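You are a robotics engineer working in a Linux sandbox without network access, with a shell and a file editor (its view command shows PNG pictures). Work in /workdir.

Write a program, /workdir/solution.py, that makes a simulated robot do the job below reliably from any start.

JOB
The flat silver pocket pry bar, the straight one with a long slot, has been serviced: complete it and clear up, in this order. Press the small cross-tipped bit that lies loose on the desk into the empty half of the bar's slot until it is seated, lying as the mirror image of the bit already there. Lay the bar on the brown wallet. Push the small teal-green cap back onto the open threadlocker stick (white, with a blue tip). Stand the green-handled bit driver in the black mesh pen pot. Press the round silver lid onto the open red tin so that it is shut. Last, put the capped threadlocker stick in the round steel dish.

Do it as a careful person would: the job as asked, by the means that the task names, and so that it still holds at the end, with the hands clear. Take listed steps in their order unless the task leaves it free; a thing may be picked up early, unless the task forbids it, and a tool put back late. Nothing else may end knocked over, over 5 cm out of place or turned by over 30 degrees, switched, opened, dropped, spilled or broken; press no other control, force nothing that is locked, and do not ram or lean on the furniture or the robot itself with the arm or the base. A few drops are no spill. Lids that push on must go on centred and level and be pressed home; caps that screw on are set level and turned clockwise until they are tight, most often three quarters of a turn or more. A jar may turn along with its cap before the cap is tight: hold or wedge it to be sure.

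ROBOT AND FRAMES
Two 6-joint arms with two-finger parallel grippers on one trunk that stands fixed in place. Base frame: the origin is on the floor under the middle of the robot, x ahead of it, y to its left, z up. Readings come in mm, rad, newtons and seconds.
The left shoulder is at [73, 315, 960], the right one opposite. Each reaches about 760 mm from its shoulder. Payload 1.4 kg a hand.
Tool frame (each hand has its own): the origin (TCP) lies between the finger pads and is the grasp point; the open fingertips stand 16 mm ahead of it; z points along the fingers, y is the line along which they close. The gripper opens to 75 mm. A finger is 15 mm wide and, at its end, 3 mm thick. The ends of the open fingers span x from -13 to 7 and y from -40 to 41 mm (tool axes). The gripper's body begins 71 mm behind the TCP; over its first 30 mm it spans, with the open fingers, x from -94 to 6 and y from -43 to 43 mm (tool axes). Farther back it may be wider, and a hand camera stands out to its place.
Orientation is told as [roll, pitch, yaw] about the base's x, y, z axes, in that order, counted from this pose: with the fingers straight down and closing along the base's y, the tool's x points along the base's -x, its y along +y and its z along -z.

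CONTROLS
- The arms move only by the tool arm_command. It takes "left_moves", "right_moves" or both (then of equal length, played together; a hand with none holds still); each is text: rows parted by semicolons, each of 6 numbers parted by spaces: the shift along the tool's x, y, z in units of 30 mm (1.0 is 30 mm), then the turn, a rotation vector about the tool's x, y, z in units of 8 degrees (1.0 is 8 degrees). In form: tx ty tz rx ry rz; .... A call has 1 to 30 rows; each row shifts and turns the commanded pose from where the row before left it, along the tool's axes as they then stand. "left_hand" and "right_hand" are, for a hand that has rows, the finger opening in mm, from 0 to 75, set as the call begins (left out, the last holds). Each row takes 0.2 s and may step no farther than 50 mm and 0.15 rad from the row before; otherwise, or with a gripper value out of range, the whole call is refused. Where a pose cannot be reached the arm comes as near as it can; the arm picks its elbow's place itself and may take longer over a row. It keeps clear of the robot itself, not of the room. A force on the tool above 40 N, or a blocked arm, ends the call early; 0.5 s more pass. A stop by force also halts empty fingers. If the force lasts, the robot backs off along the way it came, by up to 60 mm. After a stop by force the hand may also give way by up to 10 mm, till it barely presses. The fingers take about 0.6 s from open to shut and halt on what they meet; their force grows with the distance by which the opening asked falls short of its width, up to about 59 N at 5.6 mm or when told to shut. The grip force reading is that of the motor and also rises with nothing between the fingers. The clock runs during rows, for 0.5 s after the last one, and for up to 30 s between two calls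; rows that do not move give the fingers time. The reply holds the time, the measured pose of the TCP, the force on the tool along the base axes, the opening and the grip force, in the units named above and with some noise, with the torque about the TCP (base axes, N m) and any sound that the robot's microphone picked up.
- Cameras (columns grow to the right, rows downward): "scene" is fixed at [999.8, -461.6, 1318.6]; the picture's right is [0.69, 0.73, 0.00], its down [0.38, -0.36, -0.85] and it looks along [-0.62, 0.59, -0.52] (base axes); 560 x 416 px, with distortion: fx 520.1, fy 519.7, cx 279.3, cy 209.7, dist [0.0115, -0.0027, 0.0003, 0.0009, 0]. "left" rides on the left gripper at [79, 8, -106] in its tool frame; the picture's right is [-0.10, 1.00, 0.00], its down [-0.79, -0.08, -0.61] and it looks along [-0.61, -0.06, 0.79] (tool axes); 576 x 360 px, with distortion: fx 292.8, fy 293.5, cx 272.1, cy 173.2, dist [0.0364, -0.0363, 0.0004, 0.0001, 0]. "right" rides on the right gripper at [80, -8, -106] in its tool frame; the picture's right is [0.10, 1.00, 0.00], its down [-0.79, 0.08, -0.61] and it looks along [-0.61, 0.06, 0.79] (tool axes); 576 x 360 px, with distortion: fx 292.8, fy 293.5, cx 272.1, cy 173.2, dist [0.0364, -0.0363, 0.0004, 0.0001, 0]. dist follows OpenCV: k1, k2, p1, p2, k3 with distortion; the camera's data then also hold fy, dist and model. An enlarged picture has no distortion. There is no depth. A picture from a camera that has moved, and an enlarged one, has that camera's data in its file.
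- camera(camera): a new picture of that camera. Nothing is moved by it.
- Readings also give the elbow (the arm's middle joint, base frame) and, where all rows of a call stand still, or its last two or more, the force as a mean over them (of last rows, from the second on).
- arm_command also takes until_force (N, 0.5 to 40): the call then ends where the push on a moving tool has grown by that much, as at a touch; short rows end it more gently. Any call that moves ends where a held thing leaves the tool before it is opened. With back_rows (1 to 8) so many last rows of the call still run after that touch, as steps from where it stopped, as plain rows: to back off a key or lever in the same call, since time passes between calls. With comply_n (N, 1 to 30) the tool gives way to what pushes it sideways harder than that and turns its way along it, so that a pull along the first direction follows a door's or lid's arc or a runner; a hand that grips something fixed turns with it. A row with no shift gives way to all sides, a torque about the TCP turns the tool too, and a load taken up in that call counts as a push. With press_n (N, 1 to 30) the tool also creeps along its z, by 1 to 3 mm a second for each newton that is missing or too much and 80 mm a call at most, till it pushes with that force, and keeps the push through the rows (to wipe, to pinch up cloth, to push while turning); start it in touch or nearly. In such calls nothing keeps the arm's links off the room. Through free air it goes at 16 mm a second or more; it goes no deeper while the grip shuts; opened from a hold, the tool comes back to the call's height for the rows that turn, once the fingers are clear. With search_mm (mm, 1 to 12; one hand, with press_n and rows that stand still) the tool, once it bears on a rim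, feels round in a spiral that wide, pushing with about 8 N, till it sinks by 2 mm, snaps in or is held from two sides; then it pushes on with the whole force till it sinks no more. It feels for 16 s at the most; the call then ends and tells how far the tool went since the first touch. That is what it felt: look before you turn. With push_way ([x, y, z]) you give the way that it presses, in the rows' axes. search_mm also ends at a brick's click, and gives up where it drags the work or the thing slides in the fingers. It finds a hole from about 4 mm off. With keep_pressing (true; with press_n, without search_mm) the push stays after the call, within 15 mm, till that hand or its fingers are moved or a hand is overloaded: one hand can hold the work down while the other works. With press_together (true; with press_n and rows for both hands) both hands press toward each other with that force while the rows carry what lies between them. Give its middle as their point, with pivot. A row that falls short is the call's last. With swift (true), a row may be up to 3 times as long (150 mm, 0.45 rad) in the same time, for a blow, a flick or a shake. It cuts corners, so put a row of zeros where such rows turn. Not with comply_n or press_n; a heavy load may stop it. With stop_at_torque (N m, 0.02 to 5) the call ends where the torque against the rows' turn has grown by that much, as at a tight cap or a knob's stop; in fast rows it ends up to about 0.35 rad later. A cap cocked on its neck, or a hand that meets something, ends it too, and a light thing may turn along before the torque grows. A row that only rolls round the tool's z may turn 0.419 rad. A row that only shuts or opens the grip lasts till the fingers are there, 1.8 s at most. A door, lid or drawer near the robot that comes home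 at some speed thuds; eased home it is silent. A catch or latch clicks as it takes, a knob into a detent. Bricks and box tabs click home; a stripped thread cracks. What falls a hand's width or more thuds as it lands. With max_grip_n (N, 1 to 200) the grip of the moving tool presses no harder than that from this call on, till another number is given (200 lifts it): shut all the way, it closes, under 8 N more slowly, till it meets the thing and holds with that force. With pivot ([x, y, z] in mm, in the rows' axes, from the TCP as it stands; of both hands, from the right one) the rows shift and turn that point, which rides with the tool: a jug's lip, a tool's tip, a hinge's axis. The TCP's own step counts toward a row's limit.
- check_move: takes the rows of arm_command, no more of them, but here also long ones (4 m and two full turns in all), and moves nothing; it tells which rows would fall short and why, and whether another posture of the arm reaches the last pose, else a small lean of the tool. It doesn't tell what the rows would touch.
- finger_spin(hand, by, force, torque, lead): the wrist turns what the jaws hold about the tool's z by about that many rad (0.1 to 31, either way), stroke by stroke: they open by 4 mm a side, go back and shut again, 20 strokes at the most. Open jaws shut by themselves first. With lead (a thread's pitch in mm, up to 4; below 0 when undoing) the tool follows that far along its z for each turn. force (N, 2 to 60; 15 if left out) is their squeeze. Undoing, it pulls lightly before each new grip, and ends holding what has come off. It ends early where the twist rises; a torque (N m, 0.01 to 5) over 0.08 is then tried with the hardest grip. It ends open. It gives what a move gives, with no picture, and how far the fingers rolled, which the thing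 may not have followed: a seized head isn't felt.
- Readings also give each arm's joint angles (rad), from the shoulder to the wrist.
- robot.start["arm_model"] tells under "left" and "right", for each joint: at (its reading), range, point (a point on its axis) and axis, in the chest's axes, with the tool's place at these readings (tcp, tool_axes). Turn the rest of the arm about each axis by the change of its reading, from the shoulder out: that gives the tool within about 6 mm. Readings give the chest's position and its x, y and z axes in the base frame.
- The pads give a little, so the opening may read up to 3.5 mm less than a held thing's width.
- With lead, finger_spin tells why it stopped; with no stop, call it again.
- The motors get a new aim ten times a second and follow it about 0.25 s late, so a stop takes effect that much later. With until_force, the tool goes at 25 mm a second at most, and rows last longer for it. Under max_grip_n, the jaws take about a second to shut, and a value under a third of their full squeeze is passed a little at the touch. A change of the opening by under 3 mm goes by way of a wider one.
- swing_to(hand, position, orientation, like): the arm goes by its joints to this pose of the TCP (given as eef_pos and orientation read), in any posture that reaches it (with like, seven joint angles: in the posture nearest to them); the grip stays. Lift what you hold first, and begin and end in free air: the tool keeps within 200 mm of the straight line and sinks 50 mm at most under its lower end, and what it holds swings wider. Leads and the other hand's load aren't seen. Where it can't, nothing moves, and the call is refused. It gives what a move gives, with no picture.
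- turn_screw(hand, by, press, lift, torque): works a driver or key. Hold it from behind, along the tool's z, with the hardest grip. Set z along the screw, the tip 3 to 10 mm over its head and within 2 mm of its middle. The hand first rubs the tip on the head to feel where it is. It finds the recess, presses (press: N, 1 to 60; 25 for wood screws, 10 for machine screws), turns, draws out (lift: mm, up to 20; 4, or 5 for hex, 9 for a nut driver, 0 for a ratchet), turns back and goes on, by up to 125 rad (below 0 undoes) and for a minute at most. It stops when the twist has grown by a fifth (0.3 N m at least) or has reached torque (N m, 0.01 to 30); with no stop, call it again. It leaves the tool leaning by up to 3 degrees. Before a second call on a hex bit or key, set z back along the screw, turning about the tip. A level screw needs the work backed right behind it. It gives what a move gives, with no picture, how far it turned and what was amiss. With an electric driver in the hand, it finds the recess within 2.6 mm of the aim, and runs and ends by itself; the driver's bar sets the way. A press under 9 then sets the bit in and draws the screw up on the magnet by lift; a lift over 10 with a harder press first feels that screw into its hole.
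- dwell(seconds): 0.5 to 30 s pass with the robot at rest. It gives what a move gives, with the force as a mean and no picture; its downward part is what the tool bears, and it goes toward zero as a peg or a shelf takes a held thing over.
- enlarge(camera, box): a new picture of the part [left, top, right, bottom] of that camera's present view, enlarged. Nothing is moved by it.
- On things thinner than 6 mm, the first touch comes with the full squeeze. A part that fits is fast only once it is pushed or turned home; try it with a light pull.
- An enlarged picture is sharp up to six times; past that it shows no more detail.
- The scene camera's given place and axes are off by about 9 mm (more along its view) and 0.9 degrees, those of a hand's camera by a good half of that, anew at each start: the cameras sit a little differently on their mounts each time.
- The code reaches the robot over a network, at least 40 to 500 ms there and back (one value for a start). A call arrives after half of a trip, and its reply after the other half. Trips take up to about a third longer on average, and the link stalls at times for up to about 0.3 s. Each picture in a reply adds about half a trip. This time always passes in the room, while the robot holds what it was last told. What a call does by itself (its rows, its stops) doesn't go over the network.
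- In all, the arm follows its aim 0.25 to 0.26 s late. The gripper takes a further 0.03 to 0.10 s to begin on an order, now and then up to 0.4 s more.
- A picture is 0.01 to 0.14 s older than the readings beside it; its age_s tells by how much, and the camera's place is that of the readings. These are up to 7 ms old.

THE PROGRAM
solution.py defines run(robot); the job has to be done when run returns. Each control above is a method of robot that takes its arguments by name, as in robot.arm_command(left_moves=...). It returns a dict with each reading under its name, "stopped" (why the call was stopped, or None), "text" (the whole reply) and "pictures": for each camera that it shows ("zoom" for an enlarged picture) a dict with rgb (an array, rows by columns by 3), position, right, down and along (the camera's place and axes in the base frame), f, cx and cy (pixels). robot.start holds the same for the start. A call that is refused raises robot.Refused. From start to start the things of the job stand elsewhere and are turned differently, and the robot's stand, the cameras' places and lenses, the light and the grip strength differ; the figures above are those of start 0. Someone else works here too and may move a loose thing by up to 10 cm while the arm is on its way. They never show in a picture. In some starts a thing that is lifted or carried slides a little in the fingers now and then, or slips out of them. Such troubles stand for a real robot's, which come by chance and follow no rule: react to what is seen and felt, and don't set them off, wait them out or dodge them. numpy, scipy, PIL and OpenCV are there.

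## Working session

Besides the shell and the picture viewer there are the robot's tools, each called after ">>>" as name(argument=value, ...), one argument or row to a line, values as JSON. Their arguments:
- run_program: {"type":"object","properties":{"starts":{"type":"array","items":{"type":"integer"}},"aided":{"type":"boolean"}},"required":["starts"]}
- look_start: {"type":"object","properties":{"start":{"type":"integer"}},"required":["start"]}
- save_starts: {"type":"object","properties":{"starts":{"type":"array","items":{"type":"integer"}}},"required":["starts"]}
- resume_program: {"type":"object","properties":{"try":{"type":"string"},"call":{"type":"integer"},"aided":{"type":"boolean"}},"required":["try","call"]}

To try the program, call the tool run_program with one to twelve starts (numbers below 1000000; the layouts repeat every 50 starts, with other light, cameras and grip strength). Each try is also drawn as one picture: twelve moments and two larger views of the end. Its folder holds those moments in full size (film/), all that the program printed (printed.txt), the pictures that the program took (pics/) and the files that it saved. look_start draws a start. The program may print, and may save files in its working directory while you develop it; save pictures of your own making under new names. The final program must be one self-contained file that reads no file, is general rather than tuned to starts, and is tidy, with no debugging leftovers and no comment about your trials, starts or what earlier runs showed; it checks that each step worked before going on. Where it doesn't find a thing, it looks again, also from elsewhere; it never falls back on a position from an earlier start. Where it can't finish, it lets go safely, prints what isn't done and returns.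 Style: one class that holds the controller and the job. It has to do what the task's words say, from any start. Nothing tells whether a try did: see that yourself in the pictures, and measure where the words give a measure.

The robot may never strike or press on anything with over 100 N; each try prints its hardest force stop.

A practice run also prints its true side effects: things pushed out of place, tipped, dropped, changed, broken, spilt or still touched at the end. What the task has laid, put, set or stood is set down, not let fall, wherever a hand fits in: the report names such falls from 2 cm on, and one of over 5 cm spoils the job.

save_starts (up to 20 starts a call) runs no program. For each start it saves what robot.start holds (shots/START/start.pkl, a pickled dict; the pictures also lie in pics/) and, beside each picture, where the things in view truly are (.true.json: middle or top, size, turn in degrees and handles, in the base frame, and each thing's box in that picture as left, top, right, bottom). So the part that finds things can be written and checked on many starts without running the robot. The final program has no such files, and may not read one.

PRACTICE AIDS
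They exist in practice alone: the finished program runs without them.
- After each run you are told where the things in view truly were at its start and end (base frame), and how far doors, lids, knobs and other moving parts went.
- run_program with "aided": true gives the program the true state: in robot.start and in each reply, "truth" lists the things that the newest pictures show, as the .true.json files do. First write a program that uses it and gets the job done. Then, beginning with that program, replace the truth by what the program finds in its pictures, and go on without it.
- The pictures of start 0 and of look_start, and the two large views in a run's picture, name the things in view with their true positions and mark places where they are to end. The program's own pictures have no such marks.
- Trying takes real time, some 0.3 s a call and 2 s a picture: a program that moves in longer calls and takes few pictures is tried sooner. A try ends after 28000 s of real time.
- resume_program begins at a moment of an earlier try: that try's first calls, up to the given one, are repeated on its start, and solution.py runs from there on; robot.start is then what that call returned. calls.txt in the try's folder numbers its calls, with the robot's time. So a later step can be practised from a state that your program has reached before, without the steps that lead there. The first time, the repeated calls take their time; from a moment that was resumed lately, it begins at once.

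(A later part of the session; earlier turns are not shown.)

```bash
cd /workdir; wc -l dev/src/*.py; cat dev/src/10_head.py dev/src/20_shapes.py
```

```text
  210 dev/src/10_head.py
  148 dev/src/20_shapes.py
  219 dev/src/30_model.py
  186 dev/src/40_see.py
   66 dev/src/45_find.py
  192 dev/src/50_move.py
  158 dev/src/60_look.py
  283 dev/src/70_handle.py
   78 dev/src/80_job.py
 1540 total
"""Complete the serviced pry bar and clear the desk.

The arms are soft and their readings are off by some degrees, so the program keeps one
Kalman filter over the error of each arm, the mounts of the hand cameras and the poses of
all things. It is fed by fitting outlines of the things to the hand cameras' pictures.
Units are mm, rad and N; a pose is a 4 x 4 matrix.
"""
from contextlib import suppress
from functools import cache
from itertools import islice
from operator import itemgetter
from types import SimpleNamespace

import cv2
import numpy as np
from numpy.lib.stride_tricks import sliding_window_view
from scipy.spatial import ConvexHull
from scipy.spatial.transform import Rotation

DEG = np.pi / 180
DESK = 760.0
HIGH = DESK + 135
HANDS = ("left", "right")
JOINTS = [0, 1, 3, 4, 5, 6]
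X, Y, Z = np.eye(3)
AROUND = np.arange(0, 360, 15) * DEG
FIRST = itemgetter(0)

# The chart: a picture of the desk from straight above, in which things are searched for.
CELL, CORNER, CELLS = 2.0, np.array([130.0, -640.0]), (390, 640)
PLACES = CORNER + CELL * np.stack(np.indices(CELLS[::-1])[::-1], -1)


# ---------------------------------------------------------------- geometry

def spin(vector):
    """Rotation matrices from rotation vectors."""
    vector = np.asarray(vector, float)
    return Rotation.from_rotvec(vector.reshape(-1, 3)).as_matrix().reshape(vector.shape + (3,))


def frame(place=(0, 0, 0), axes=np.eye(3)):
    place = np.asarray(place, float)
    pose = np.zeros(np.broadcast_shapes(place.shape[:-1], axes.shape[:-2]) + (4, 4))
    pose[..., :3, :3], pose[..., :3, 3], pose[..., 3, 3] = axes, place, 1
    return pose


def turned(axis, angle, point=(0, 0, 0)):
    """The turn about an axis through a point."""
    axes = spin(np.multiply.outer(angle, axis))
    return frame(point - axes @ np.asarray(point, float), axes)


def inverse(pose):
    return np.linalg.inv(pose)


def carry(pose, points):
    """Points given in a pose's frame, told in the frame of its parent."""
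    return points @ np.swapaxes(pose[..., :3, :3], -1, -2) + pose[..., None, :3, 3]


def nudged(pose, change):
    """A pose shifted and turned about its own origin, along its parent's axes."""
    return frame(pose[..., :3, 3] + change[..., :3], spin(change[..., 3:]) @ pose[..., :3, :3])


def change_from(old, new):
    """The inverse of nudged."""
    axes = new[..., :3, :3] @ np.swapaxes(old[..., :3, :3], -1, -2)
    turn = Rotation.from_matrix(axes.reshape(-1, 3, 3)).as_rotvec().reshape(axes.shape[:-1])
    return np.concatenate([new[..., :3, 3] - old[..., :3, 3], turn], -1)


def raised(pose, height):
    return frame(np.multiply.outer(height, Z)) @ pose


def pointing(yaw, tilt=0.0, lean=0.0):
    """Tool axes: fingers down, tilted about their closing line, leaned across it, yawed."""
    return turned(Z, yaw) @ turned(X, lean) @ turned(-Y, tilt) @ np.diag([-1.0, 1, -1, 1])


def heading(vector):
    return np.arctan2(vector[..., 1], vector[..., 0])


def wrap(angle):
    return (angle + np.pi) % (2 * np.pi) - np.pi


def norm(vector):
    return np.linalg.norm(vector, axis=-1)


def combinations(*ranges):
    return [grid.ravel() for grid in np.meshgrid(*ranges, indexing="ij")]


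def ring(radius, z, x=0.0, y=0.0, sides=48):
    angle = np.linspace(0, 2 * np.pi, sides + 1)
    return np.c_[x + radius * np.cos(angle), y + radius * np.sin(angle), np.full(sides + 1, z)]


def lathe(*profile):
    """Rings about z, each given as (radius, z)."""
    return np.vstack([ring(radius, z) for radius, z in profile])


def spindle(*profile, sides=24):
    """Rings about x, each given as (radius, x)."""
    return np.vstack([ring(radius, x, sides=sides)[:, [2, 0, 1]] for radius, x in profile])


def flat(z, *corners):
    return np.array([(x, y, z) for x, y in corners], float)


def both_sides(z, *corners):
    return flat(z, *corners), flat(z, *corners) * [1, -1, 1]


def block(xs, ys, zs):
    return np.transpose(combinations(xs, ys, zs)).astype(float)


def solid(points):
    """A convex body: its corners and its faces' planes."""
    planes = np.unique(ConvexHull(points).equations.round(4), axis=0)
    return SimpleNamespace(points=points, planes=planes)


def hidden_by(body, eye, points, margin):
    """Whether the body, grown by the margin, lies between the eye and each point."""
    at_eye = body.planes[:, :3] @ eye + body.planes[:, 3] - margin
    slope = (points - eye) @ body.planes[:, :3].T
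    crossing = -at_eye / np.where(slope == 0, 1e-9, slope)
    enters = np.where(slope < 0, crossing, 0).max(1)
    leaves = np.where(slope >= 0, crossing, 1).min(1)
    return np.maximum(enters, 0) < np.minimum(leaves, 1)


def project(view, points):
    """Pixels of points given in the camera's frame."""
    return view.f * points[..., :2] / np.maximum(points[..., 2:], 1.0) + view.centre


def pixel_motion(view, points, origin):
    """How the pixels of points move as their body is nudged about its origin."""
    x, y, z = points.T
    lens = np.zeros((len(points), 2, 3))
    lens[:, 0, 0] = lens[:, 1, 1] = view.f / z
    lens[:, 0, 2], lens[:, 1, 2] = -view.f * x / z ** 2, -view.f * y / z ** 2
    return np.concatenate([lens, np.cross((points - origin)[:, None], lens)], 2)


def sample(image, pixels):
    pixels = pixels.astype(np.float32)
    return cv2.remap(image, pixels[..., 0], pixels[..., 1], cv2.INTER_LINEAR,
                     borderMode=cv2.BORDER_REPLICATE)


def edge_field(image, floor=None):
    """Per pixel, the doubled angle of the gradient; edges well above the floor all count alike."""
    layers = cv2.split(cv2.GaussianBlur(image, (0, 0), 0.9))
    slopes = [(cv2.Sobel(layer, -1, 1, 0), cv2.Sobel(layer, -1, 0, 1)) for layer in layers]
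    xx, xy, yy = (sum(slope[i] * slope[k] for slope in slopes) / len(layers) for i, k in ((0, 0), (0, 1), (1, 1)))
    strength = xx + yy + (floor or 3 * np.median(xx + yy) + 0.02)
    return cv2.merge([(xx - yy) / strength, 2 * xy / strength])


def ramp(value, low, high):
    return np.clip((value - low) / (high - low), 0, 1)


def cues(tones):
    """Per pixel, how well it shows each colour, and how much lighter it is than what is around."""
    red, green, blue = cv2.split(cv2.GaussianBlur(tones, (0, 0), 0.8))
    warm, cold = red - green, blue - green
    maps = {"teal": ramp(-warm - 1.3 * abs(cold + 0.25), 0.7, 1.7), "blue": ramp(cold, 1.3, 2.6),
            "red": ramp(warm + 0.7 * cold, 1.0, 1.8), "light": (green - cv2.blur(green, (151, 151))) / 4}
    maps["brown"] = ramp(warm, 1.1, 1.6) * (1 - maps["red"])
    maps["busy"] = norm(edge_field(tones, 2.0))
    maps["green"] = ramp(-warm - 0.8 * cold, 0.4, 1.0) * (1 - maps["teal"])
    return maps


def stencil(cue, corners, yaw):
    """The kernel that answers 1 to a patch of this outline on the chart, or to its edge."""
    reach = int(norm(corners[:, :2]).max() / CELL) + 10
    pixels = cv2.convexHull(np.int32((carry(turned(Z, yaw), corners)[:, :2] / CELL + reach + 0.5) * 4))
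    patch = cv2.fillConvexPoly(np.zeros((8 * reach + 4,) * 2, np.float32), pixels, 1)
    patch = cv2.resize(patch, None, fx=0.25, fy=0.25, interpolation=cv2.INTER_AREA)
    if cue == "edge":
        field = edge_field(patch, 8)
        return field / norm(field).sum()
    near, far, weight = (3, 8, 4) if cue == "busy" else (2, 6, 1)
    around = np.subtract(*(cv2.dilate(patch, np.ones((3, 3)), iterations=count) for count in (far, near)))
    return patch / patch.sum() - weight * around / around.sum()


def correlate(image, kernel):
    return cv2.matchTemplate(np.pad(image, len(kernel) // 2), kernel, cv2.TM_CCORR)


def doubled(normals):
    return np.c_[normals[:, 0] ** 2 - normals[:, 1] ** 2, 2 * normals[:, 0] * normals[:, 1]]


# ---------------------------------------------------------------- the things

def shape(solids, lines=(), near=(), far=(), grain=0.5, silhouette=True, hollow=False, radius=0, focus=None, sure=0.9):
    """Convex bodies and the lines that show on them; of some rings only one half shows.

    The grain is how true to life they are (mm); a fit of more merit than sure is no mishap.
    """
    points = np.vstack(solids)
    return SimpleNamespace(
        solids=[solid(s) for s in solids], grain=grain, silhouette=silhouette, hollow=hollow, sure=sure,
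        lines=[(line, half) for group, half in ((lines, 0), (near, 1), (far, -1)) for line in group],
        points=points, focus=points if focus is None else focus, radius=radius, top=points[:, 2].max(),
        middle=(points.min(0) + points.max(0)) / 2, half=np.ptp(points, axis=0) / 2)


def finger(side, width):
    """One finger in three pieces, its end first, in the tool's frame."""
    def section(z, back, thickness):
        return block([back, 7.0], side * (width / 2 + np.array([0, thickness])), [z])
    sections = [section(16, -4.2, 2.7), section(-4, -22, 6.0), section(-14, -31, 7.7),
                section(-71, -94, 26)]
    return [np.vstack(pair) for pair in zip(sections, sections[1:])]


def hand_points(width):
    """Points all over the fingers, the gripper's body, the camera and the wrist."""
    edges = [np.linspace(piece[:4], piece[4:], count).reshape(-1, 3)
             for side in (-1, 1) for piece, count in zip(finger(side, width), (4, 2, 5))]
    return np.vstack([*edges, HOUSING])


def hull_points(form):
    """A few points that span a thing."""
    if form.radius:
        return np.vstack([ring(form.radius, z, sides=10) for z in np.linspace(0, form.top, 3)])
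    return form.middle + form.half * block(np.linspace(-1, 1, 9), [-1, 1], [-1, 1])


PALM = block([-94, 8], [-50, 50], [-101, -68])
HOUSING = np.vstack([block([-94, -60, -26, 8], [-48, -24, 0, 24, 48], [-71, -101]),
                     *(block([x], [-26, 0, 26], [z]) for x, z in ((60, -118), (97, -91), (113, -112), (78, -140))),
                     *(ring(42, z, -44, sides=8) for z in (-140, -180, -220, -260))])
FINGERTIP = np.array([1.4, 0, 16.0])

# Each thing as it rests on the desk, with its origin under its middle. The bar's x points to
# its prying end; that of the bit and the driver points to the tip.
SHAPES = {
    "bar": shape(
        [np.vstack([block([-78, 63], [-9, 9], [0, 7]), block([78], [-9, 9], [0, 0.8]),
                    block([-78, 47.5], [-9, 9], [9.5])])],
        [ring(4.1, 9.8, 48.8, sides=16), ring(4.1, 9.8, -36.5, 0.9, sides=16),
         ring(4.1, 9.8, -61.3, sides=16), ring(4, 9.5, -52.9, sides=6),
         *both_sides(7.2, (53, 8.8), (62.7, 8.8), (62.7, 0)),
         *both_sides(9.5, (-30.9, 0), (-30.9, 2.2), (-24, 2.2), (-24, 4), (-21.7, 6.3), (34.3, 6.3),
                     (36.6, 4), (36.6, 2.2), (43.3, 2.2), (43.3, 0)),
         *both_sides(9.5, (-48, 8.8), (-77.7, 8.8), (-77.7, 2.5), (-67.4, 2.5), (-67.4, 0)),
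         flat(9.5, (-48, 8.8), (47, 8.8)), flat(9.5, (47, -8.8), (-30.5, -8.8), (-40.3, -3))],
        silhouette=False, focus=block([-32, 54], [-9, 9], [9.5]), sure=1.1),
    "bit": shape(
        [spindle((3.67, -12.5), (3.67, -1.3), sides=6) + 3.18 * Z,
         spindle((3.0, -1.3), (3.0, 6), (0.5, 12.5)) + 3.18 * Z],
        both_sides(6.36, (-12.5, 0), (-12.5, 1.83), (-1.3, 1.83), (-1.3, 0)), grain=0.25, sure=1.1),
    "wallet": shape(
        [np.vstack([block([-54.5, 54.5], [-42, 42], [2, 16]), block([-51, 51], [-46, 46], [2, 16]),
                    block([-51, 51], [-42, 42], [0, 18])])], grain=1),
    "cap": shape([lathe((10, 0), (10, 23), (9, 24))], near=[ring(9, 24)], grain=0.4, radius=10),
    "stick": shape([lathe((7.4, 62.8), (7.4, 67.3), (6.7, 68)), lathe((8.6, 55.6), (8.6, 62.8)),
                    lathe((10, 0), (10, 55.6))], grain=0.4, radius=10),
    "capped stick": shape([lathe((10, 55.6), (10, 78.6), (9, 79.6)), lathe((10, 0), (10, 55.6))],
                          near=[ring(9, 79.6)], grain=0.4, radius=10),
    "driver": shape(
        [spindle((9, -59), (12.2, -52), (12.3, -17), (9, -3)) + 11.5 * Z,
         spindle((9, -3), (10, 17)) + 11.5 * Z, spindle((3.1, 17), (3.1, 41)) + 11.5 * Z,
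         spindle((4.9, 41), (4.9, 61)) + 11.5 * Z]),
    "pot": shape([lathe((39, 0), (40, 97))], near=[ring(38, 98), ring(40, 93)], far=[ring(38, 94)],
                 grain=1, hollow=True, radius=40),
    "tin": shape([lathe((36.5, 0), (36.5, 56.5))], near=[ring(28.1, 52.5)], far=[ring(28.3, 49)],
                 hollow=True, radius=36.5),
    "lid": shape([lathe((34, 6.2), (34, 7))], far=[ring(27.7, 7)], radius=34),
    "dish": shape([lathe((62, 0), (74, 42))], [ring(73.8, 41.5)], far=[ring(62, 13.5)],
                  grain=1, silhouette=False, hollow=True, radius=74),
}

# What gives each thing away on the chart: a cue within, or an edge along, a level outline.
BAR, BIT = block([-78, 76], [-9, 9], [8]), flat(3.5, (-12.5, -3.6), (-12.5, 3.6), (7, 3), (12, 0), (7, -3))
WALLET, HANDLE = block([-54, 54], [-45, 45], [16]), block([-58, 5], [-11, 11], [13])
MARKS = {
    "cap": [("teal", ring(10, 13))],
    "stick": [("blue", ring(7.4, 66)), ("blue", ring(6, 66)), ("light", ring(9, 30))],
    "wallet": [("brown", WALLET), ("edge", WALLET)],
    "tin": [("red", ring(38, 22)), ("edge", ring(36.5, 56)), ("edge", ring(28, 52.5))],
    "lid": [("edge", ring(34, 6)), ("edge", ring(27.7, 7)), ("light", ring(34, 6))],
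    "dish": [("edge", ring(74, 42)), ("edge", ring(74, 42)), ("light", ring(62, 14))],
    "pot": [("edge", ring(39, 96)), ("edge", ring(39, 96)), ("edge", ring(39, 2))],
    "driver": [("green", HANDLE), ("edge", HANDLE), ("edge", block([15, 61], [-4, 4], [11]))],
    "bar": [("edge", BAR), ("light", BAR), ("busy", BAR * [1.03, 1.3, 1])],
    "bit": [("edge", BIT), ("light", BIT), ("busy", BIT * [1.1, 1.2, 1]), ("busy", BIT * [1.1, 1.2, 1])],
}
LATER_MARKS = {"capped stick": [("teal", ring(10, 70)), ("teal", ring(9, 70)), ("light", ring(9, 30))]}
TURNS = {"wallet": (180, 15), "driver": (360, 10), "bar": (180, 5), "bit": (180, 15)}
LANDMARKS = {"cap": 2.5, "stick": 2.5, "wallet": 5, "tin": 5}
HOMES = {"bit": "bar", "bar": "wallet", "cap": "stick", "driver": "pot", "lid": "tin",
         "capped stick": "dish"}
WALLS = {"pot": 3, "dish": 12}
SEAT = frame([23.6, 0, 2.7], spin(np.pi * Z))


# Postures from which each hand's camera sees its side of the desk.
SURVEY = {
    "left": [(0.33, 0.22, 1.57, 1.37, 1.57, -0.35), (0.31, 0.15, 1.65, 1.24, 1.51, 0.44),
             (0.74, -0.18, 1.27, 1.45, 1.46, 1.36), (0.16, 0.29, 1.03, 1.27, 1.22, 1.51)],
    "right": [(0.09, 0.51, 1.16, 1.45, 1.25, 0.63), (0.61, 0.34, 1.21, 1.45, 1.89, -0.08),
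              (0.08, 0.12, 1.36, 1.44, 1.49, -1.02), (0.27, 0.41, 0.71, 1.20, 1.50, -1.60)],
}


def grip_of(spots, width, opening, force, depth, floor, rise, tilts, leans=(0,), ease=40):
    """How a thing is held. Each spot is (x, y, z, cost); depth counts from the fingertips,
    which stay this far above its floor; rise is the height from which it comes down at its home;
    a tilt of ease degrees costs 1."""
    return SimpleNamespace(**locals())


GRIPS = {
    "bit": grip_of([(-6.9, 0, 3.2, 0)], 7.3, 18, 25, 3, 0, 30, range(-10, 31, 5), range(-12, 13, 3), ease=12),
    "bar": grip_of([(0, 0, 4.5, 0), (-15, 0, 4.5, 0.5), (15, 0, 4.5, 0.5)], 18, 36, 45, 3, 1.5, 30,
                   range(-10, 51, 5), range(-12, 13, 3)),
    "cap": grip_of([(0, 0, 14, 0), (0, 0, 18, 0.7), (0, 0, 22, 2)], 20, 38, 45, 8, 4, 40, range(0, 58, 3)),
    "stick": grip_of([(0, 0, 42, 0)], 20, 38, 45, 8, 4, 30, range(0, 71, 5)),
    "driver": grip_of([(-45, 0, 11.5, 0), (-35, 0, 11.5, 0.4), (-22, 0, 11.5, 1.0)], 24.5, 46, 55, 8, 3, 115,
                      range(-30, 61, 10), range(-30, 31, 15)),
    "lid": grip_of([(0, 0, 6.6, 0)], 68, 75, 30, 3.5, 2, 30, range(-10, 31, 5)),
    "capped stick": grip_of([(0, 0, 46, 0), (0, 0, 68, 0.6)], 20, 38, 45, 8, 4, 65, range(0, 71, 5)),
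}



def join_of(heights, opening, clear, proud, spots, newtons):
    """How a thing is snapped onto its home: the heights at which it is lined up, the opening and
    the rise that free the fingers, how proud it then stands, and where and how hard to press it."""
    return SimpleNamespace(**locals())


JOINS = {
    "bit": join_of((13, 8.8), 12, 20, 4.5, np.array([(-6, 0, 6.4), (-4, 0, 6.4), (-8, 0, 6.4), (2, 0, 6.4)]), 24),
    "cap": join_of((22, 15.5), 38, 45, 2, np.array([24 * Z] * 2), 28),
    "lid": join_of((13, 5.5), 75, 25, 0, np.array([1.5 * Z] * 3), 36),
}
```

```bash
cd /workdir; cat dev/src/30_model.py dev/src/40_see.py
```

```text
# The state of the filter. For each arm: offsets and gravity flex of the joints, the pose of
# its foot and of its camera, and a small error that belongs to the present posture alone. Then
# come the pose of each thing, and the "glance": the error of a single fit to a single picture.
OFFSET, FLEX, FOOT, MOUNT, LOCAL = (slice(k, k + 6) for k in range(0, 30, 6))
ARM_SPREAD = np.r_[np.array([0.8, 1.2, 1.5, 3.5, 1.3, 2.2]) * DEG,
                   np.array([0, 0.05, 0.15, 0.25, 0.3, 0]) * DEG,
                   14, 4, 7, 0.5 * DEG, 0.8 * DEG, 0,
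                   5, 5, 5, np.full(3, 0.5 * DEG),
                   np.full(3, 1.0), np.full(3, 0.22 * DEG)]
USUAL_FLEX = np.array([0, 0.06, 0.0, 0.35, 0.75, 0]) * DEG
TAKEN = np.r_[1.5, 0.5, 1.0, 1.5 * DEG, 3 * DEG, 1.5 * DEG]
SLID = np.r_[1.0, 0.2, 1.0, 0.5 * DEG, 2 * DEG, 0.5 * DEG]
PLACED = np.r_[2, 2, 2, np.full(3, 4 * DEG)]
SHIFTED = np.r_[4, 4, 0, 0, 0, 4 * DEG]
LYING = np.r_[7, 7, 0.1, 0.2 * DEG, 0.2 * DEG, 5 * DEG]
LOST = np.r_[100, 100, LYING[2:]]

# The joints: how far a command has to lead them to break loose and to keep them going, how
# much one jog scatters, and their stiffness in N mm per rad.
STICKING = np.array([0.4, 1.0, 0.8, 0.55, 0.5, 0.6]) * DEG
SLIDING = np.array([0.15, 0.6, 0.45, 0.35, 0.3, 0.25]) * DEG
JUMP = np.array([0.1, 0.16, 0.16, 0.13, 0.13, 0.2]) * DEG
STIFFNESS = np.array([80, 80, 80, 10, 10, 10]) * 1000.0
ROW_UNITS = np.r_[np.full(3, 30.0), np.full(3, 8 * DEG)]


class Setback(Exception):
    """A step that did not go as planned."""


class Job:
    def __init__(self, robot):
        self.robot = robot
        self.readings = dict(robot.start)
        self.arm = {hand: self.read_arm(hand) for hand in HANDS}
        self.part = {hand: slice(30 * k, 30 * k + 30) for k, hand in enumerate(HANDS)}
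        self.part.update({name: slice(60 + 6 * k, 66 + 6 * k) for k, name in enumerate([*SHAPES, "glance"])})
        self.state = np.zeros(self.part["glance"].stop)
        self.cover = np.diag(np.r_[ARM_SPREAD, ARM_SPREAD, self.state[60:]] ** 2)
        self.anchor = {}
        self.holder = {}
        self.last_seen = {}
        self.taken_at = {}
        self.snapped = False

    # ------------------------------------------------------------ kinematics

    def read_arm(self, hand):
        """What the start tells of an arm, and what the program has to remember of it."""
        model, chest = self.readings["arm_model"][hand], np.array(self.readings["chest position"])
        axes = np.array(model["axis"])[JOINTS]
        tool_axes = Rotation.from_matrix(np.transpose(model["tool_axes"])).as_matrix()
        arm = SimpleNamespace(at=np.array(model["at"])[JOINTS], axes=axes / norm(axes)[:, None],
                              limits=np.array(model["range"])[JOINTS],
                              points=np.array(model["point"])[JOINTS] + chest,
                              tool=frame(model["tcp"] + chest, tool_axes))
        arm.mount = inverse(arm.tool) @ self.camera_pose(self.readings["pictures"][hand])
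        picture = self.readings["pictures"][hand]
        arm.lens = SimpleNamespace(f=picture["f"], centre=np.array([picture["cx"], picture["cy"]]),
                                   size=np.array(picture["rgb"].shape[1::-1]))
        arm.aim, arm.seen_from, arm.side = arm.tool, arm.at, np.sign(arm.points[0, 1])
        arm.opening, arm.jog, arm.parked = 75.0, np.tile(STICKING + SLIDING, (2, 1)) / 2, False
        return arm

    @staticmethod
    def camera_pose(picture):
        axes = np.transpose([picture["right"], picture["down"], picture["along"]])
        return frame(picture["position"], Rotation.from_matrix(axes).as_matrix())

    def links(self, hand, joints):
        """How each link has moved since the start, at these joint angles."""
        arm, moved = self.arm[hand], [np.eye(4)]
        for k in range(6):
            moved.append(moved[-1] @ turned(arm.axes[k], joints[..., k] - arm.at[k], arm.points[k]))
        return moved[1:]

    def forward(self, hand, joints):
        return self.links(hand, joints)[-1] @ self.arm[hand].tool

    def jacobian(self, hand, joints, point):
        """The change of pose, at a point that rides with the tool, per radian of each joint."""
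        arm, links = self.arm[hand], np.array(self.links(hand, joints))
        axes = (links[:, :3, :3] @ arm.axes[..., None])[..., 0]
        return np.c_[np.cross(axes, point - carry(links, arm.points[:, None])[:, 0]), axes].T

    def solve(self, hand, poses):
        """Joint angles for tool poses, and the room left to the nearest limit (< 0: none)."""
        arm = self.arm[hand]
        foot, pitch_axis, swing_axis, roll_axis = arm.points[0], *arm.axes[[1, 4, 5]]
        wrist = arm.points[5] + roll_axis * ((arm.points[4] - arm.points[5]) @ roll_axis)
        ahead = np.cross(pitch_axis, Z)
        shoulder, elbow, pitch, end = ((p - foot) @ ahead + 1j * p[2] for p in (*arm.points[1:4], wrist))
        upper, fore, last = elbow - shoulder, pitch - elbow, end - pitch

        moved = poses @ inverse(arm.tool)
        goal = moved[..., :3, :3] @ wrist + moved[..., :3, 3]
        azimuth = heading(goal - foot)
        along = poses[..., :3, 2]
        down = along[..., 0] * np.cos(azimuth) + along[..., 1] * np.sin(azimuth) + 1j * along[..., 2]
        down = down / np.maximum(abs(down), 1e-9)
        span = norm((goal - foot)[..., :2]) + 1j * goal[..., 2] - abs(last) * down - shoulder
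        cosine = (abs(span) ** 2 + abs(upper) ** 2 - abs(fore) ** 2) / (2 * abs(span) * abs(upper))
        new_upper = abs(upper) * np.exp(1j * (np.angle(span) + np.arccos(np.clip(cosine, -1, 1))))
        first, second, third = (np.angle(old / new) for old, new in (
            (upper, new_upper), (fore, span - new_upper), (last, down + 1e-12)))
        swing = azimuth - heading(ahead)
        rest = inverse(turned(Z, swing) @ turned(pitch_axis, third))[..., :3, :3] @ moved[..., :3, :3]
        rolled, swung = rest @ roll_axis, swing_axis @ rest
        joints = arm.at + np.stack([
            swing * arm.axes[0, 2], first, second - first, third - second,
            np.arctan2(np.cross(roll_axis, rolled) @ swing_axis, rolled @ roll_axis),
            np.arctan2(np.cross(swung, swing_axis) @ roll_axis, swung @ swing_axis)], -1)
        middle, half = arm.limits.mean(1), np.diff(arm.limits)[:, 0] / 2
        joints = middle + wrap(joints - middle)
        room = (half - abs(joints - middle) - [0, 0, 0.15, 0, 0.15, 0]).min(-1)
        return joints, np.minimum(room, (abs(upper) + abs(fore) - abs(span)) / 150)

    def gravity_torques(self, hand, joints):
        """Roughly what each joint bears, in N m."""
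        arm, links = self.arm[hand], self.links(hand, joints)
        spots = [(link @ np.r_[point, 1])[..., :3] for link, point in zip(links, arm.points)]
        palm = (links[5] @ arm.tool @ [-44, 0, -90, 1])[..., :3]
        masses = [(1.4, (spots[1] + spots[2]) / 2), (1.0, (spots[2] + spots[3]) / 2),
                  (0.45, spots[4]), (0.4, spots[5]), (0.9, palm)]
        return np.stack([sum(np.cross(spot - spots[k], -0.0098 * kg * Z) for kg, spot in masses[max(k - 1, 0):])
                         [..., None, :] @ (links[k][..., :3, :3] @ arm.axes[k])[..., None]
                         for k in range(6)], -1)[..., 0, 0, :]

    # ------------------------------------------------------------ the filter

    def read_pose(self, hand):
        axes = Rotation.from_euler("xyz", self.readings[hand + "_orientation"]).as_matrix()
        return frame(self.readings[hand + "_eef_pos"], axes) @ pointing(0.0)

    def joints(self, hand):
        return self.solve(hand, self.read_pose(hand))[0]

    def width(self, hand):
        """The opening of the fingers; free ones are where they were sent."""
        reading, asked = self.readings[hand + "_width"], self.arm[hand].opening
        return asked if abs(reading - asked) < 0.8 else reading

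    def tool(self, hand, joints=None, state=None):
        """Where the tool truly is when the joints read so."""
        joints = self.joints(hand) if joints is None else joints
        error = (self.state if state is None else state)[..., self.part[hand]]
        flex = (USUAL_FLEX + error[..., FLEX]) * self.gravity_torques(hand, joints)
        foot = frame(self.arm[hand].points[0])
        pose = self.forward(hand, joints + error[..., OFFSET] + flex)
        return nudged(nudged(foot, error[..., FOOT]) @ inverse(foot) @ pose, error[..., LOCAL])

    def joints_for(self, hand, poses, rounds=3):
        """The readings at which the tool truly has these poses, and the room left."""
        wanted = poses @ inverse(self.tool(hand)) @ self.read_pose(hand)
        for _ in range(rounds):
            joints = self.solve(hand, wanted)[0]
            wanted = nudged(poses, change_from(self.tool(hand, joints), self.forward(hand, joints)))
        return self.solve(hand, wanted)

    def eye(self, view, state=None):
        state = self.state if state is None else state
        mount = nudged(self.arm[view.hand].mount, state[..., self.part[view.hand]][..., MOUNT])
        return self.tool(view.hand, view.joints, state) @ mount

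    def in_parent(self, name, state=None):
        """A thing's pose in the base frame or, while it is held, in the tool's frame."""
        return nudged(self.anchor[name], (self.state if state is None else state)[..., self.part[name]])

    def pose(self, name, state=None, view=None):
        if name == "fingers":
            return self.tool(view.hand, view.joints, state)
        hand = self.holder.get(name)
        if hand is None:
            return self.in_parent(name, state)
        joints = view.joints if view and view.hand == hand else None
        return self.tool(hand, joints, state) @ self.in_parent(name, state)

    def linearise(self, pose_of, state):
        """A pose that depends on the state, and how it changes with it."""
        step = 1e-5
        poses = pose_of(state + step * np.eye(len(state) + 1, len(state), -1))
        return poses[0], change_from(poses[0], poses[1:]).T / step

    def belief(self):
        return SimpleNamespace(state=self.state.copy(), cover=self.cover.copy(), anchor=dict(self.anchor))

    def accept(self, belief):
        self.state, self.cover, self.anchor = belief.state.copy(), belief.cover.copy(), dict(belief.anchor)

    def believe(self, name, pose, spread=LYING):
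        """Start afresh with a thing at this pose in its parent's frame."""
        self.anchor[name] = pose
        self.reset(name, np.diag(np.square(spread)))

    def reset(self, name, cover):
        part = self.part[name]
        self.state[part], self.cover[part], self.cover[:, part] = 0, 0, 0
        self.cover[part, part] = cover

    def doubt(self, name, spread):
        self.cover[self.part[name], self.part[name]] += np.diag(np.square(spread))

    def forget(self, name):
        if name in self.anchor:
            self.last_seen[name] = self.pose(name)[:3, 3]
        self.anchor.pop(name, None)
        self.holder.pop(name, None)

    def visit(self, hand, joints):
        """The error of the last posture fades with the way that the joints have gone."""
        way = norm(joints - self.arm[hand].seen_from)
        keep = np.exp(-way / 0.5) * (1.0 if way < 0.001 else 0.97)
        local = np.arange(len(self.state))[self.part[hand]][LOCAL]
        self.state[local] *= keep
        self.cover[local] *= keep
        self.cover[:, local] *= keep
        self.cover[local, local] += (1 - keep ** 2) * ARM_SPREAD[LOCAL] ** 2
        self.arm[hand].seen_from = joints

    # ------------------------------------------------------------ fitting outlines

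    def as_view(self, hand, picture):
        """A hand camera's picture without distortion, with the arm's posture at the time."""
        image, f, centre = picture["rgb"], picture["f"], np.array([picture["cx"], picture["cy"]])
        if "dist" in picture:
            lens, plain = (np.array([[f, 0, centre[0]], [0, fy, centre[1]], [0, 0, 1]])
                           for fy in (picture["fy"], f))
            maps = cv2.initUndistortRectifyMap(lens, np.array(picture["dist"], float), None, plain,
                                               image.shape[1::-1], cv2.CV_32FC1)
            image = cv2.remap(image, *maps, cv2.INTER_CUBIC, borderMode=cv2.BORDER_REPLICATE)
        joints = self.solve(hand, self.camera_pose(picture) @ inverse(self.arm[hand].mount))[0]
        view = SimpleNamespace(hand=hand, joints=joints, width=self.width(hand), f=f, centre=centre,
                               size=np.array(image.shape[1::-1]), rgb=image,
                               tones=np.sqrt(image.astype(np.float32) + 4), fields={})
        view.cues, free = cues(view.tones), np.pad(np.ones(view.size[::-1] - 2, np.uint8), 1)
        load = [carry(self.in_parent(name), SHAPES[name].points) for name in self.held(hand)]
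        for part in [PALM, *finger(-1, view.width), *finger(1, view.width), *load]:
            pixels = project(view, carry(inverse(self.eye(view)) @ self.tool(hand, joints), part))
            cv2.fillConvexPoly(free, cv2.convexHull(np.int32(pixels)), 0)
        view.free = ramp(cv2.distanceTransform(free, cv2.DIST_L2, 3), 6, 12)
        return view

    def shape_of(self, name, view):
        if name == "fingers":
            return shape([finger(side, view.width)[0] for side in (-1, 1)])
        return SHAPES[name]

    def blockers(self, name, view, state):
        """The bodies that may stand in front of a thing, each with its pose."""
        tool = self.tool(view.hand, view.joints, state)
        parts = [part for side in (-1, 1) for part in finger(side, view.width)[name == "fingers":]]
        bodies = [(solid(part), tool) for part in parts + [PALM]]
        for other in set(self.anchor) - {name, HOMES.get(name)}:
            bodies += [(body, self.pose(other, state, view)) for body in SHAPES[other].solids]
        return bodies

    def outline(self, name, view, state, pose=None):
        """Points on the edges of a thing that the view should show, and the edges' directions."""
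        form, eye = self.shape_of(name, view), self.eye(view, state)
        pose = self.pose(name, state, view) if pose is None else pose
        seen = inverse(eye) @ pose
        lines = list(form.lines)
        for body in form.solids if form.silhouette else ():
            hull = cv2.convexHull(project(view, carry(seen, body.points)).astype(np.float32),
                                  returnPoints=False)[:, 0]
            lines.append((body.points[np.r_[hull, hull[0]]], 0))
        ways = [np.r_[0, np.cumsum(norm(np.diff(project(view, carry(seen, line)), axis=0)))]
                for line, _ in lines]
        spacing = np.clip(sum(way[-1] for way in ways) / 220, 2.0, 9.0)
        points, directions = [], []
        for (line, half), way in zip(lines, ways):
            marks = np.arange(spacing / 2, way[-1], spacing)
            spots = np.transpose([np.interp(marks, way, values) for values in line.T])
            facing = half * np.sum(spots[:, :2] * (inverse(seen)[:2, 3] - spots[:, :2]), 1) >= 0
            points.append(spots[facing])
            directions.append(np.diff(line, axis=0)[np.searchsorted(way, marks[facing]) - 1])
        points, directions = np.vstack(points), np.vstack(directions)
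        pixels = project(view, carry(seen, points))
        shown = np.all((pixels > 4) & (pixels < view.size - 5), 1) & (carry(seen, points)[:, 2] > 30)
        bodies = [(body, pose, -0.3) for body in form.solids if not form.hollow]
        bodies += [(body, where, 1.0) for body, where in self.blockers(name, view, state)]
        for body, where, margin in bodies:
            back = inverse(where)
            shown[shown] = ~hidden_by(body, (back @ eye)[:3, 3], carry(back @ pose, points[shown]), margin)
        return points[shown], directions[shown] / norm(directions[shown])[:, None], shown.mean()

    @staticmethod
    def traced(view, seen, points, directions):
        """Pixels and normals of an outline."""
        pixels = project(view, carry(seen, points))
        along = project(view, carry(seen, points + 0.05 * directions)) - pixels
        return pixels, along[:, ::-1] * [-1, 1] / np.maximum(norm(along), 1e-9)[:, None]

    @staticmethod
    def slide_outline(view, pixels, normals, motions, reach, shrink):
        """Shift an outline, and turn and stretch it by its likely motions, onto the edges."""
        if shrink not in view.fields:
            small = cv2.resize(view.tones, None, fx=1 / shrink, fy=1 / shrink, interpolation=cv2.INTER_AREA)
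            view.fields[shrink] = edge_field(small)
        reach, pad = int(np.ceil(reach / shrink)), int(np.ceil(reach / shrink)) + 1
        field = np.pad(view.fields[shrink].transpose(2, 0, 1), ((0, 0), (pad, pad), (pad, pad)))
        windows = sliding_window_view(field, (2 * reach + 1,) * 2, (1, 2))
        bends, sizes, _ = np.linalg.svd((motions - motions.mean(0)).reshape(-1, 6), full_matrices=False)
        bends = (bends * sizes).T[:2].reshape(2, -1, 2)
        counts = np.minimum(1.3 * norm(bends).max(1) / shrink, [14, 4]).astype(int)
        wanted, best = doubled(normals).T.astype(np.float32).ravel() / len(pixels), (-np.inf, pixels)
        for amounts in zip(*combinations(*(np.arange(-n, n + 1) * 2.5 / (n + 0.5) for n in counts))):
            bent = pixels + np.tensordot(amounts, bends, 1)
            column, row = np.clip(np.round((bent + 0.5) / shrink + 0.5), 0, np.array(windows.shape[2:0:-1]) - 1).T
            scores = wanted @ windows[:, row.astype(int), column.astype(int)].reshape(len(wanted), -1)
            score = scores.max() - 0.003 * np.dot(amounts, amounts)
            if score > best[0]:
                best = score, bent + shrink * (np.array(divmod(scores.argmax(), 2 * reach + 1))[::-1] - reach)
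        return best

    @staticmethod
    def nearest_edges(view, pixels, normals, reach):
        """How far along its normal the edge lies from each pixel, and how clear it is (0 to 1)."""
        offsets = np.arange(-10, 10.01, 0.25)
        across = pixels[:, None] + offsets[:, None] * normals[:, None]
        along = normals[:, None, ::-1] * [-1, 1] * min(view.f / 500, 2.0)
        profile = sum(sample(view.tones, across + k * along) for k in range(-2, 3)) / 5
        profile = cv2.GaussianBlur(profile, (15, 1), 2.5)
        slope = norm(np.gradient(profile, axis=1)) * 4
        peaks = (slope >= np.roll(slope, 1, 1)) & (slope > np.roll(slope, -1, 1))
        clear = slope ** 2 / (slope ** 2 + (2 * np.median(slope) + 0.03) ** 2)
        best = (peaks * np.sqrt(slope) * clear * np.exp(-0.5 * (offsets / reach) ** 2)).argmax(1)
        return offsets[best], clear[np.arange(len(best)), best]

    def seen_pose(self, name, view, state):
        """A thing's pose in the camera's frame, and how it changes with the state."""
        return self.linearise(lambda states: nudged(
            inverse(self.eye(view, states)) @ self.pose(name, states, view), states[:, self.part["glance"]]), state)

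    def glance(self, name, view):
        """Make room in the filter for the error of one more fit, which is largest in depth."""
        self.visit(view.hand, view.joints)
        ray, grain = (inverse(self.eye(view)) @ self.pose(name, None, view))[:3, 3], self.shape_of(name, view).grain
        cover = np.diag(np.r_[np.full(3, 0.5 * grain), np.full(3, 0.7 * DEG)] ** 2)
        cover[:3, :3] += np.outer(ray, ray) * 0.005 ** 2
        self.reset("glance", cover)

    def weigh(self, state, slopes, rows, misses, weights):
        """The filter's answer to misses in a picture, which were measured at this state."""
        facts, spread = rows.T @ (weights[:, None] * rows), slopes @ self.cover @ slopes.T
        gain = self.cover @ slopes.T @ np.linalg.inv(np.eye(6) + facts @ spread)
        step = gain @ (rows.T @ (weights * misses) + facts @ slopes @ (state - self.state))
        cover, moved = self.cover - gain @ facts @ slopes @ self.cover, slopes @ step
        return SimpleNamespace(state=self.state + step, cover=(cover + cover.T) / 2, anchor=dict(self.anchor),
                               surprise=moved @ np.linalg.solve(spread, moved))

    def pin(self, name, view, point, pixel, error):
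        """Fit one point of a thing to a pixel, which may be off by this error (mm)."""
        self.glance(name, view)
        state = self.state
        for _ in range(3):
            seen, slopes = self.seen_pose(name, view, state)
            spot = carry(seen, point)
            fit = self.weigh(state, slopes, pixel_motion(view, spot, seen[:3, 3])[0], pixel - project(view, spot)[0],
                             np.full(2, (spot[0, 2] / view.f / error) ** 2))
            state = fit.state
        return fit

    def match(self, name, view, reach=1.5):
        """Fit a thing's outline to a view, within reach (mm) of where it may be.

        Gives the filter's state as this would leave it, how well the outline lies on edges,
        and the surprise at the result; None if too little of the thing is in view.
        """
        self.glance(name, view)
        state = self.state
        seen, slopes = self.seen_pose(name, view, state)
        points, directions, share = self.outline(name, view, state)
        if len(points) < 12 or share < 0.12:
            return None
        depth = carry(seen, points)[:, 2].mean()
        pixels, normals = self.traced(view, seen, points, directions)
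        motions = pixel_motion(view, carry(seen, points), seen[:3, 3]) @ np.linalg.cholesky(
            slopes @ self.cover @ slopes.T)
        reach = min(reach * view.f / depth + 2.5 * norm(motions.mean(0)).max(), 30 * view.f / depth)
        shrink = max(round(self.shape_of(name, view).grain * view.f / depth), int(reach / 45) + 1)
        score, goal = self.slide_outline(view, pixels, normals, motions, reach, shrink)
        for search in (0, 0, 3.5, 2.5, 2.0, 1.5):
            if search in (3.5, 2.0):
                points, directions, share = self.outline(name, view, state)
                if len(points) < 12:
                    return None
            pixels, normals = self.traced(view, seen, points, directions)
            rows = pixel_motion(view, carry(seen, points), seen[:3, 3])
            trust = 24 / max(len(points), 24) / (0.4 ** 2 + (0.12 * view.f / depth) ** 2)
            if search:
                misses, clear = self.nearest_edges(view, pixels, normals, search)
                rows, left = np.einsum("nk,nkj->nj", normals, rows), misses
                for _ in range(3):
                    fit = self.weigh(state, slopes, rows, misses, trust * clear / (1 + (2 * left / search) ** 2) ** 2)
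                    left = misses - rows @ slopes @ (fit.state - state)
            else:
                fit = self.weigh(state, slopes, rows.reshape(-1, 6), (goal - pixels).ravel(),
                                 np.full(goal.size, trust / 4))
            state = fit.state
            seen, slopes = self.seen_pose(name, view, state)
        fit.score, fit.share = score, share
        fit.quality = np.mean(clear * (abs(left) < 0.7 + 0.1 * view.f / depth))
        return fit
```

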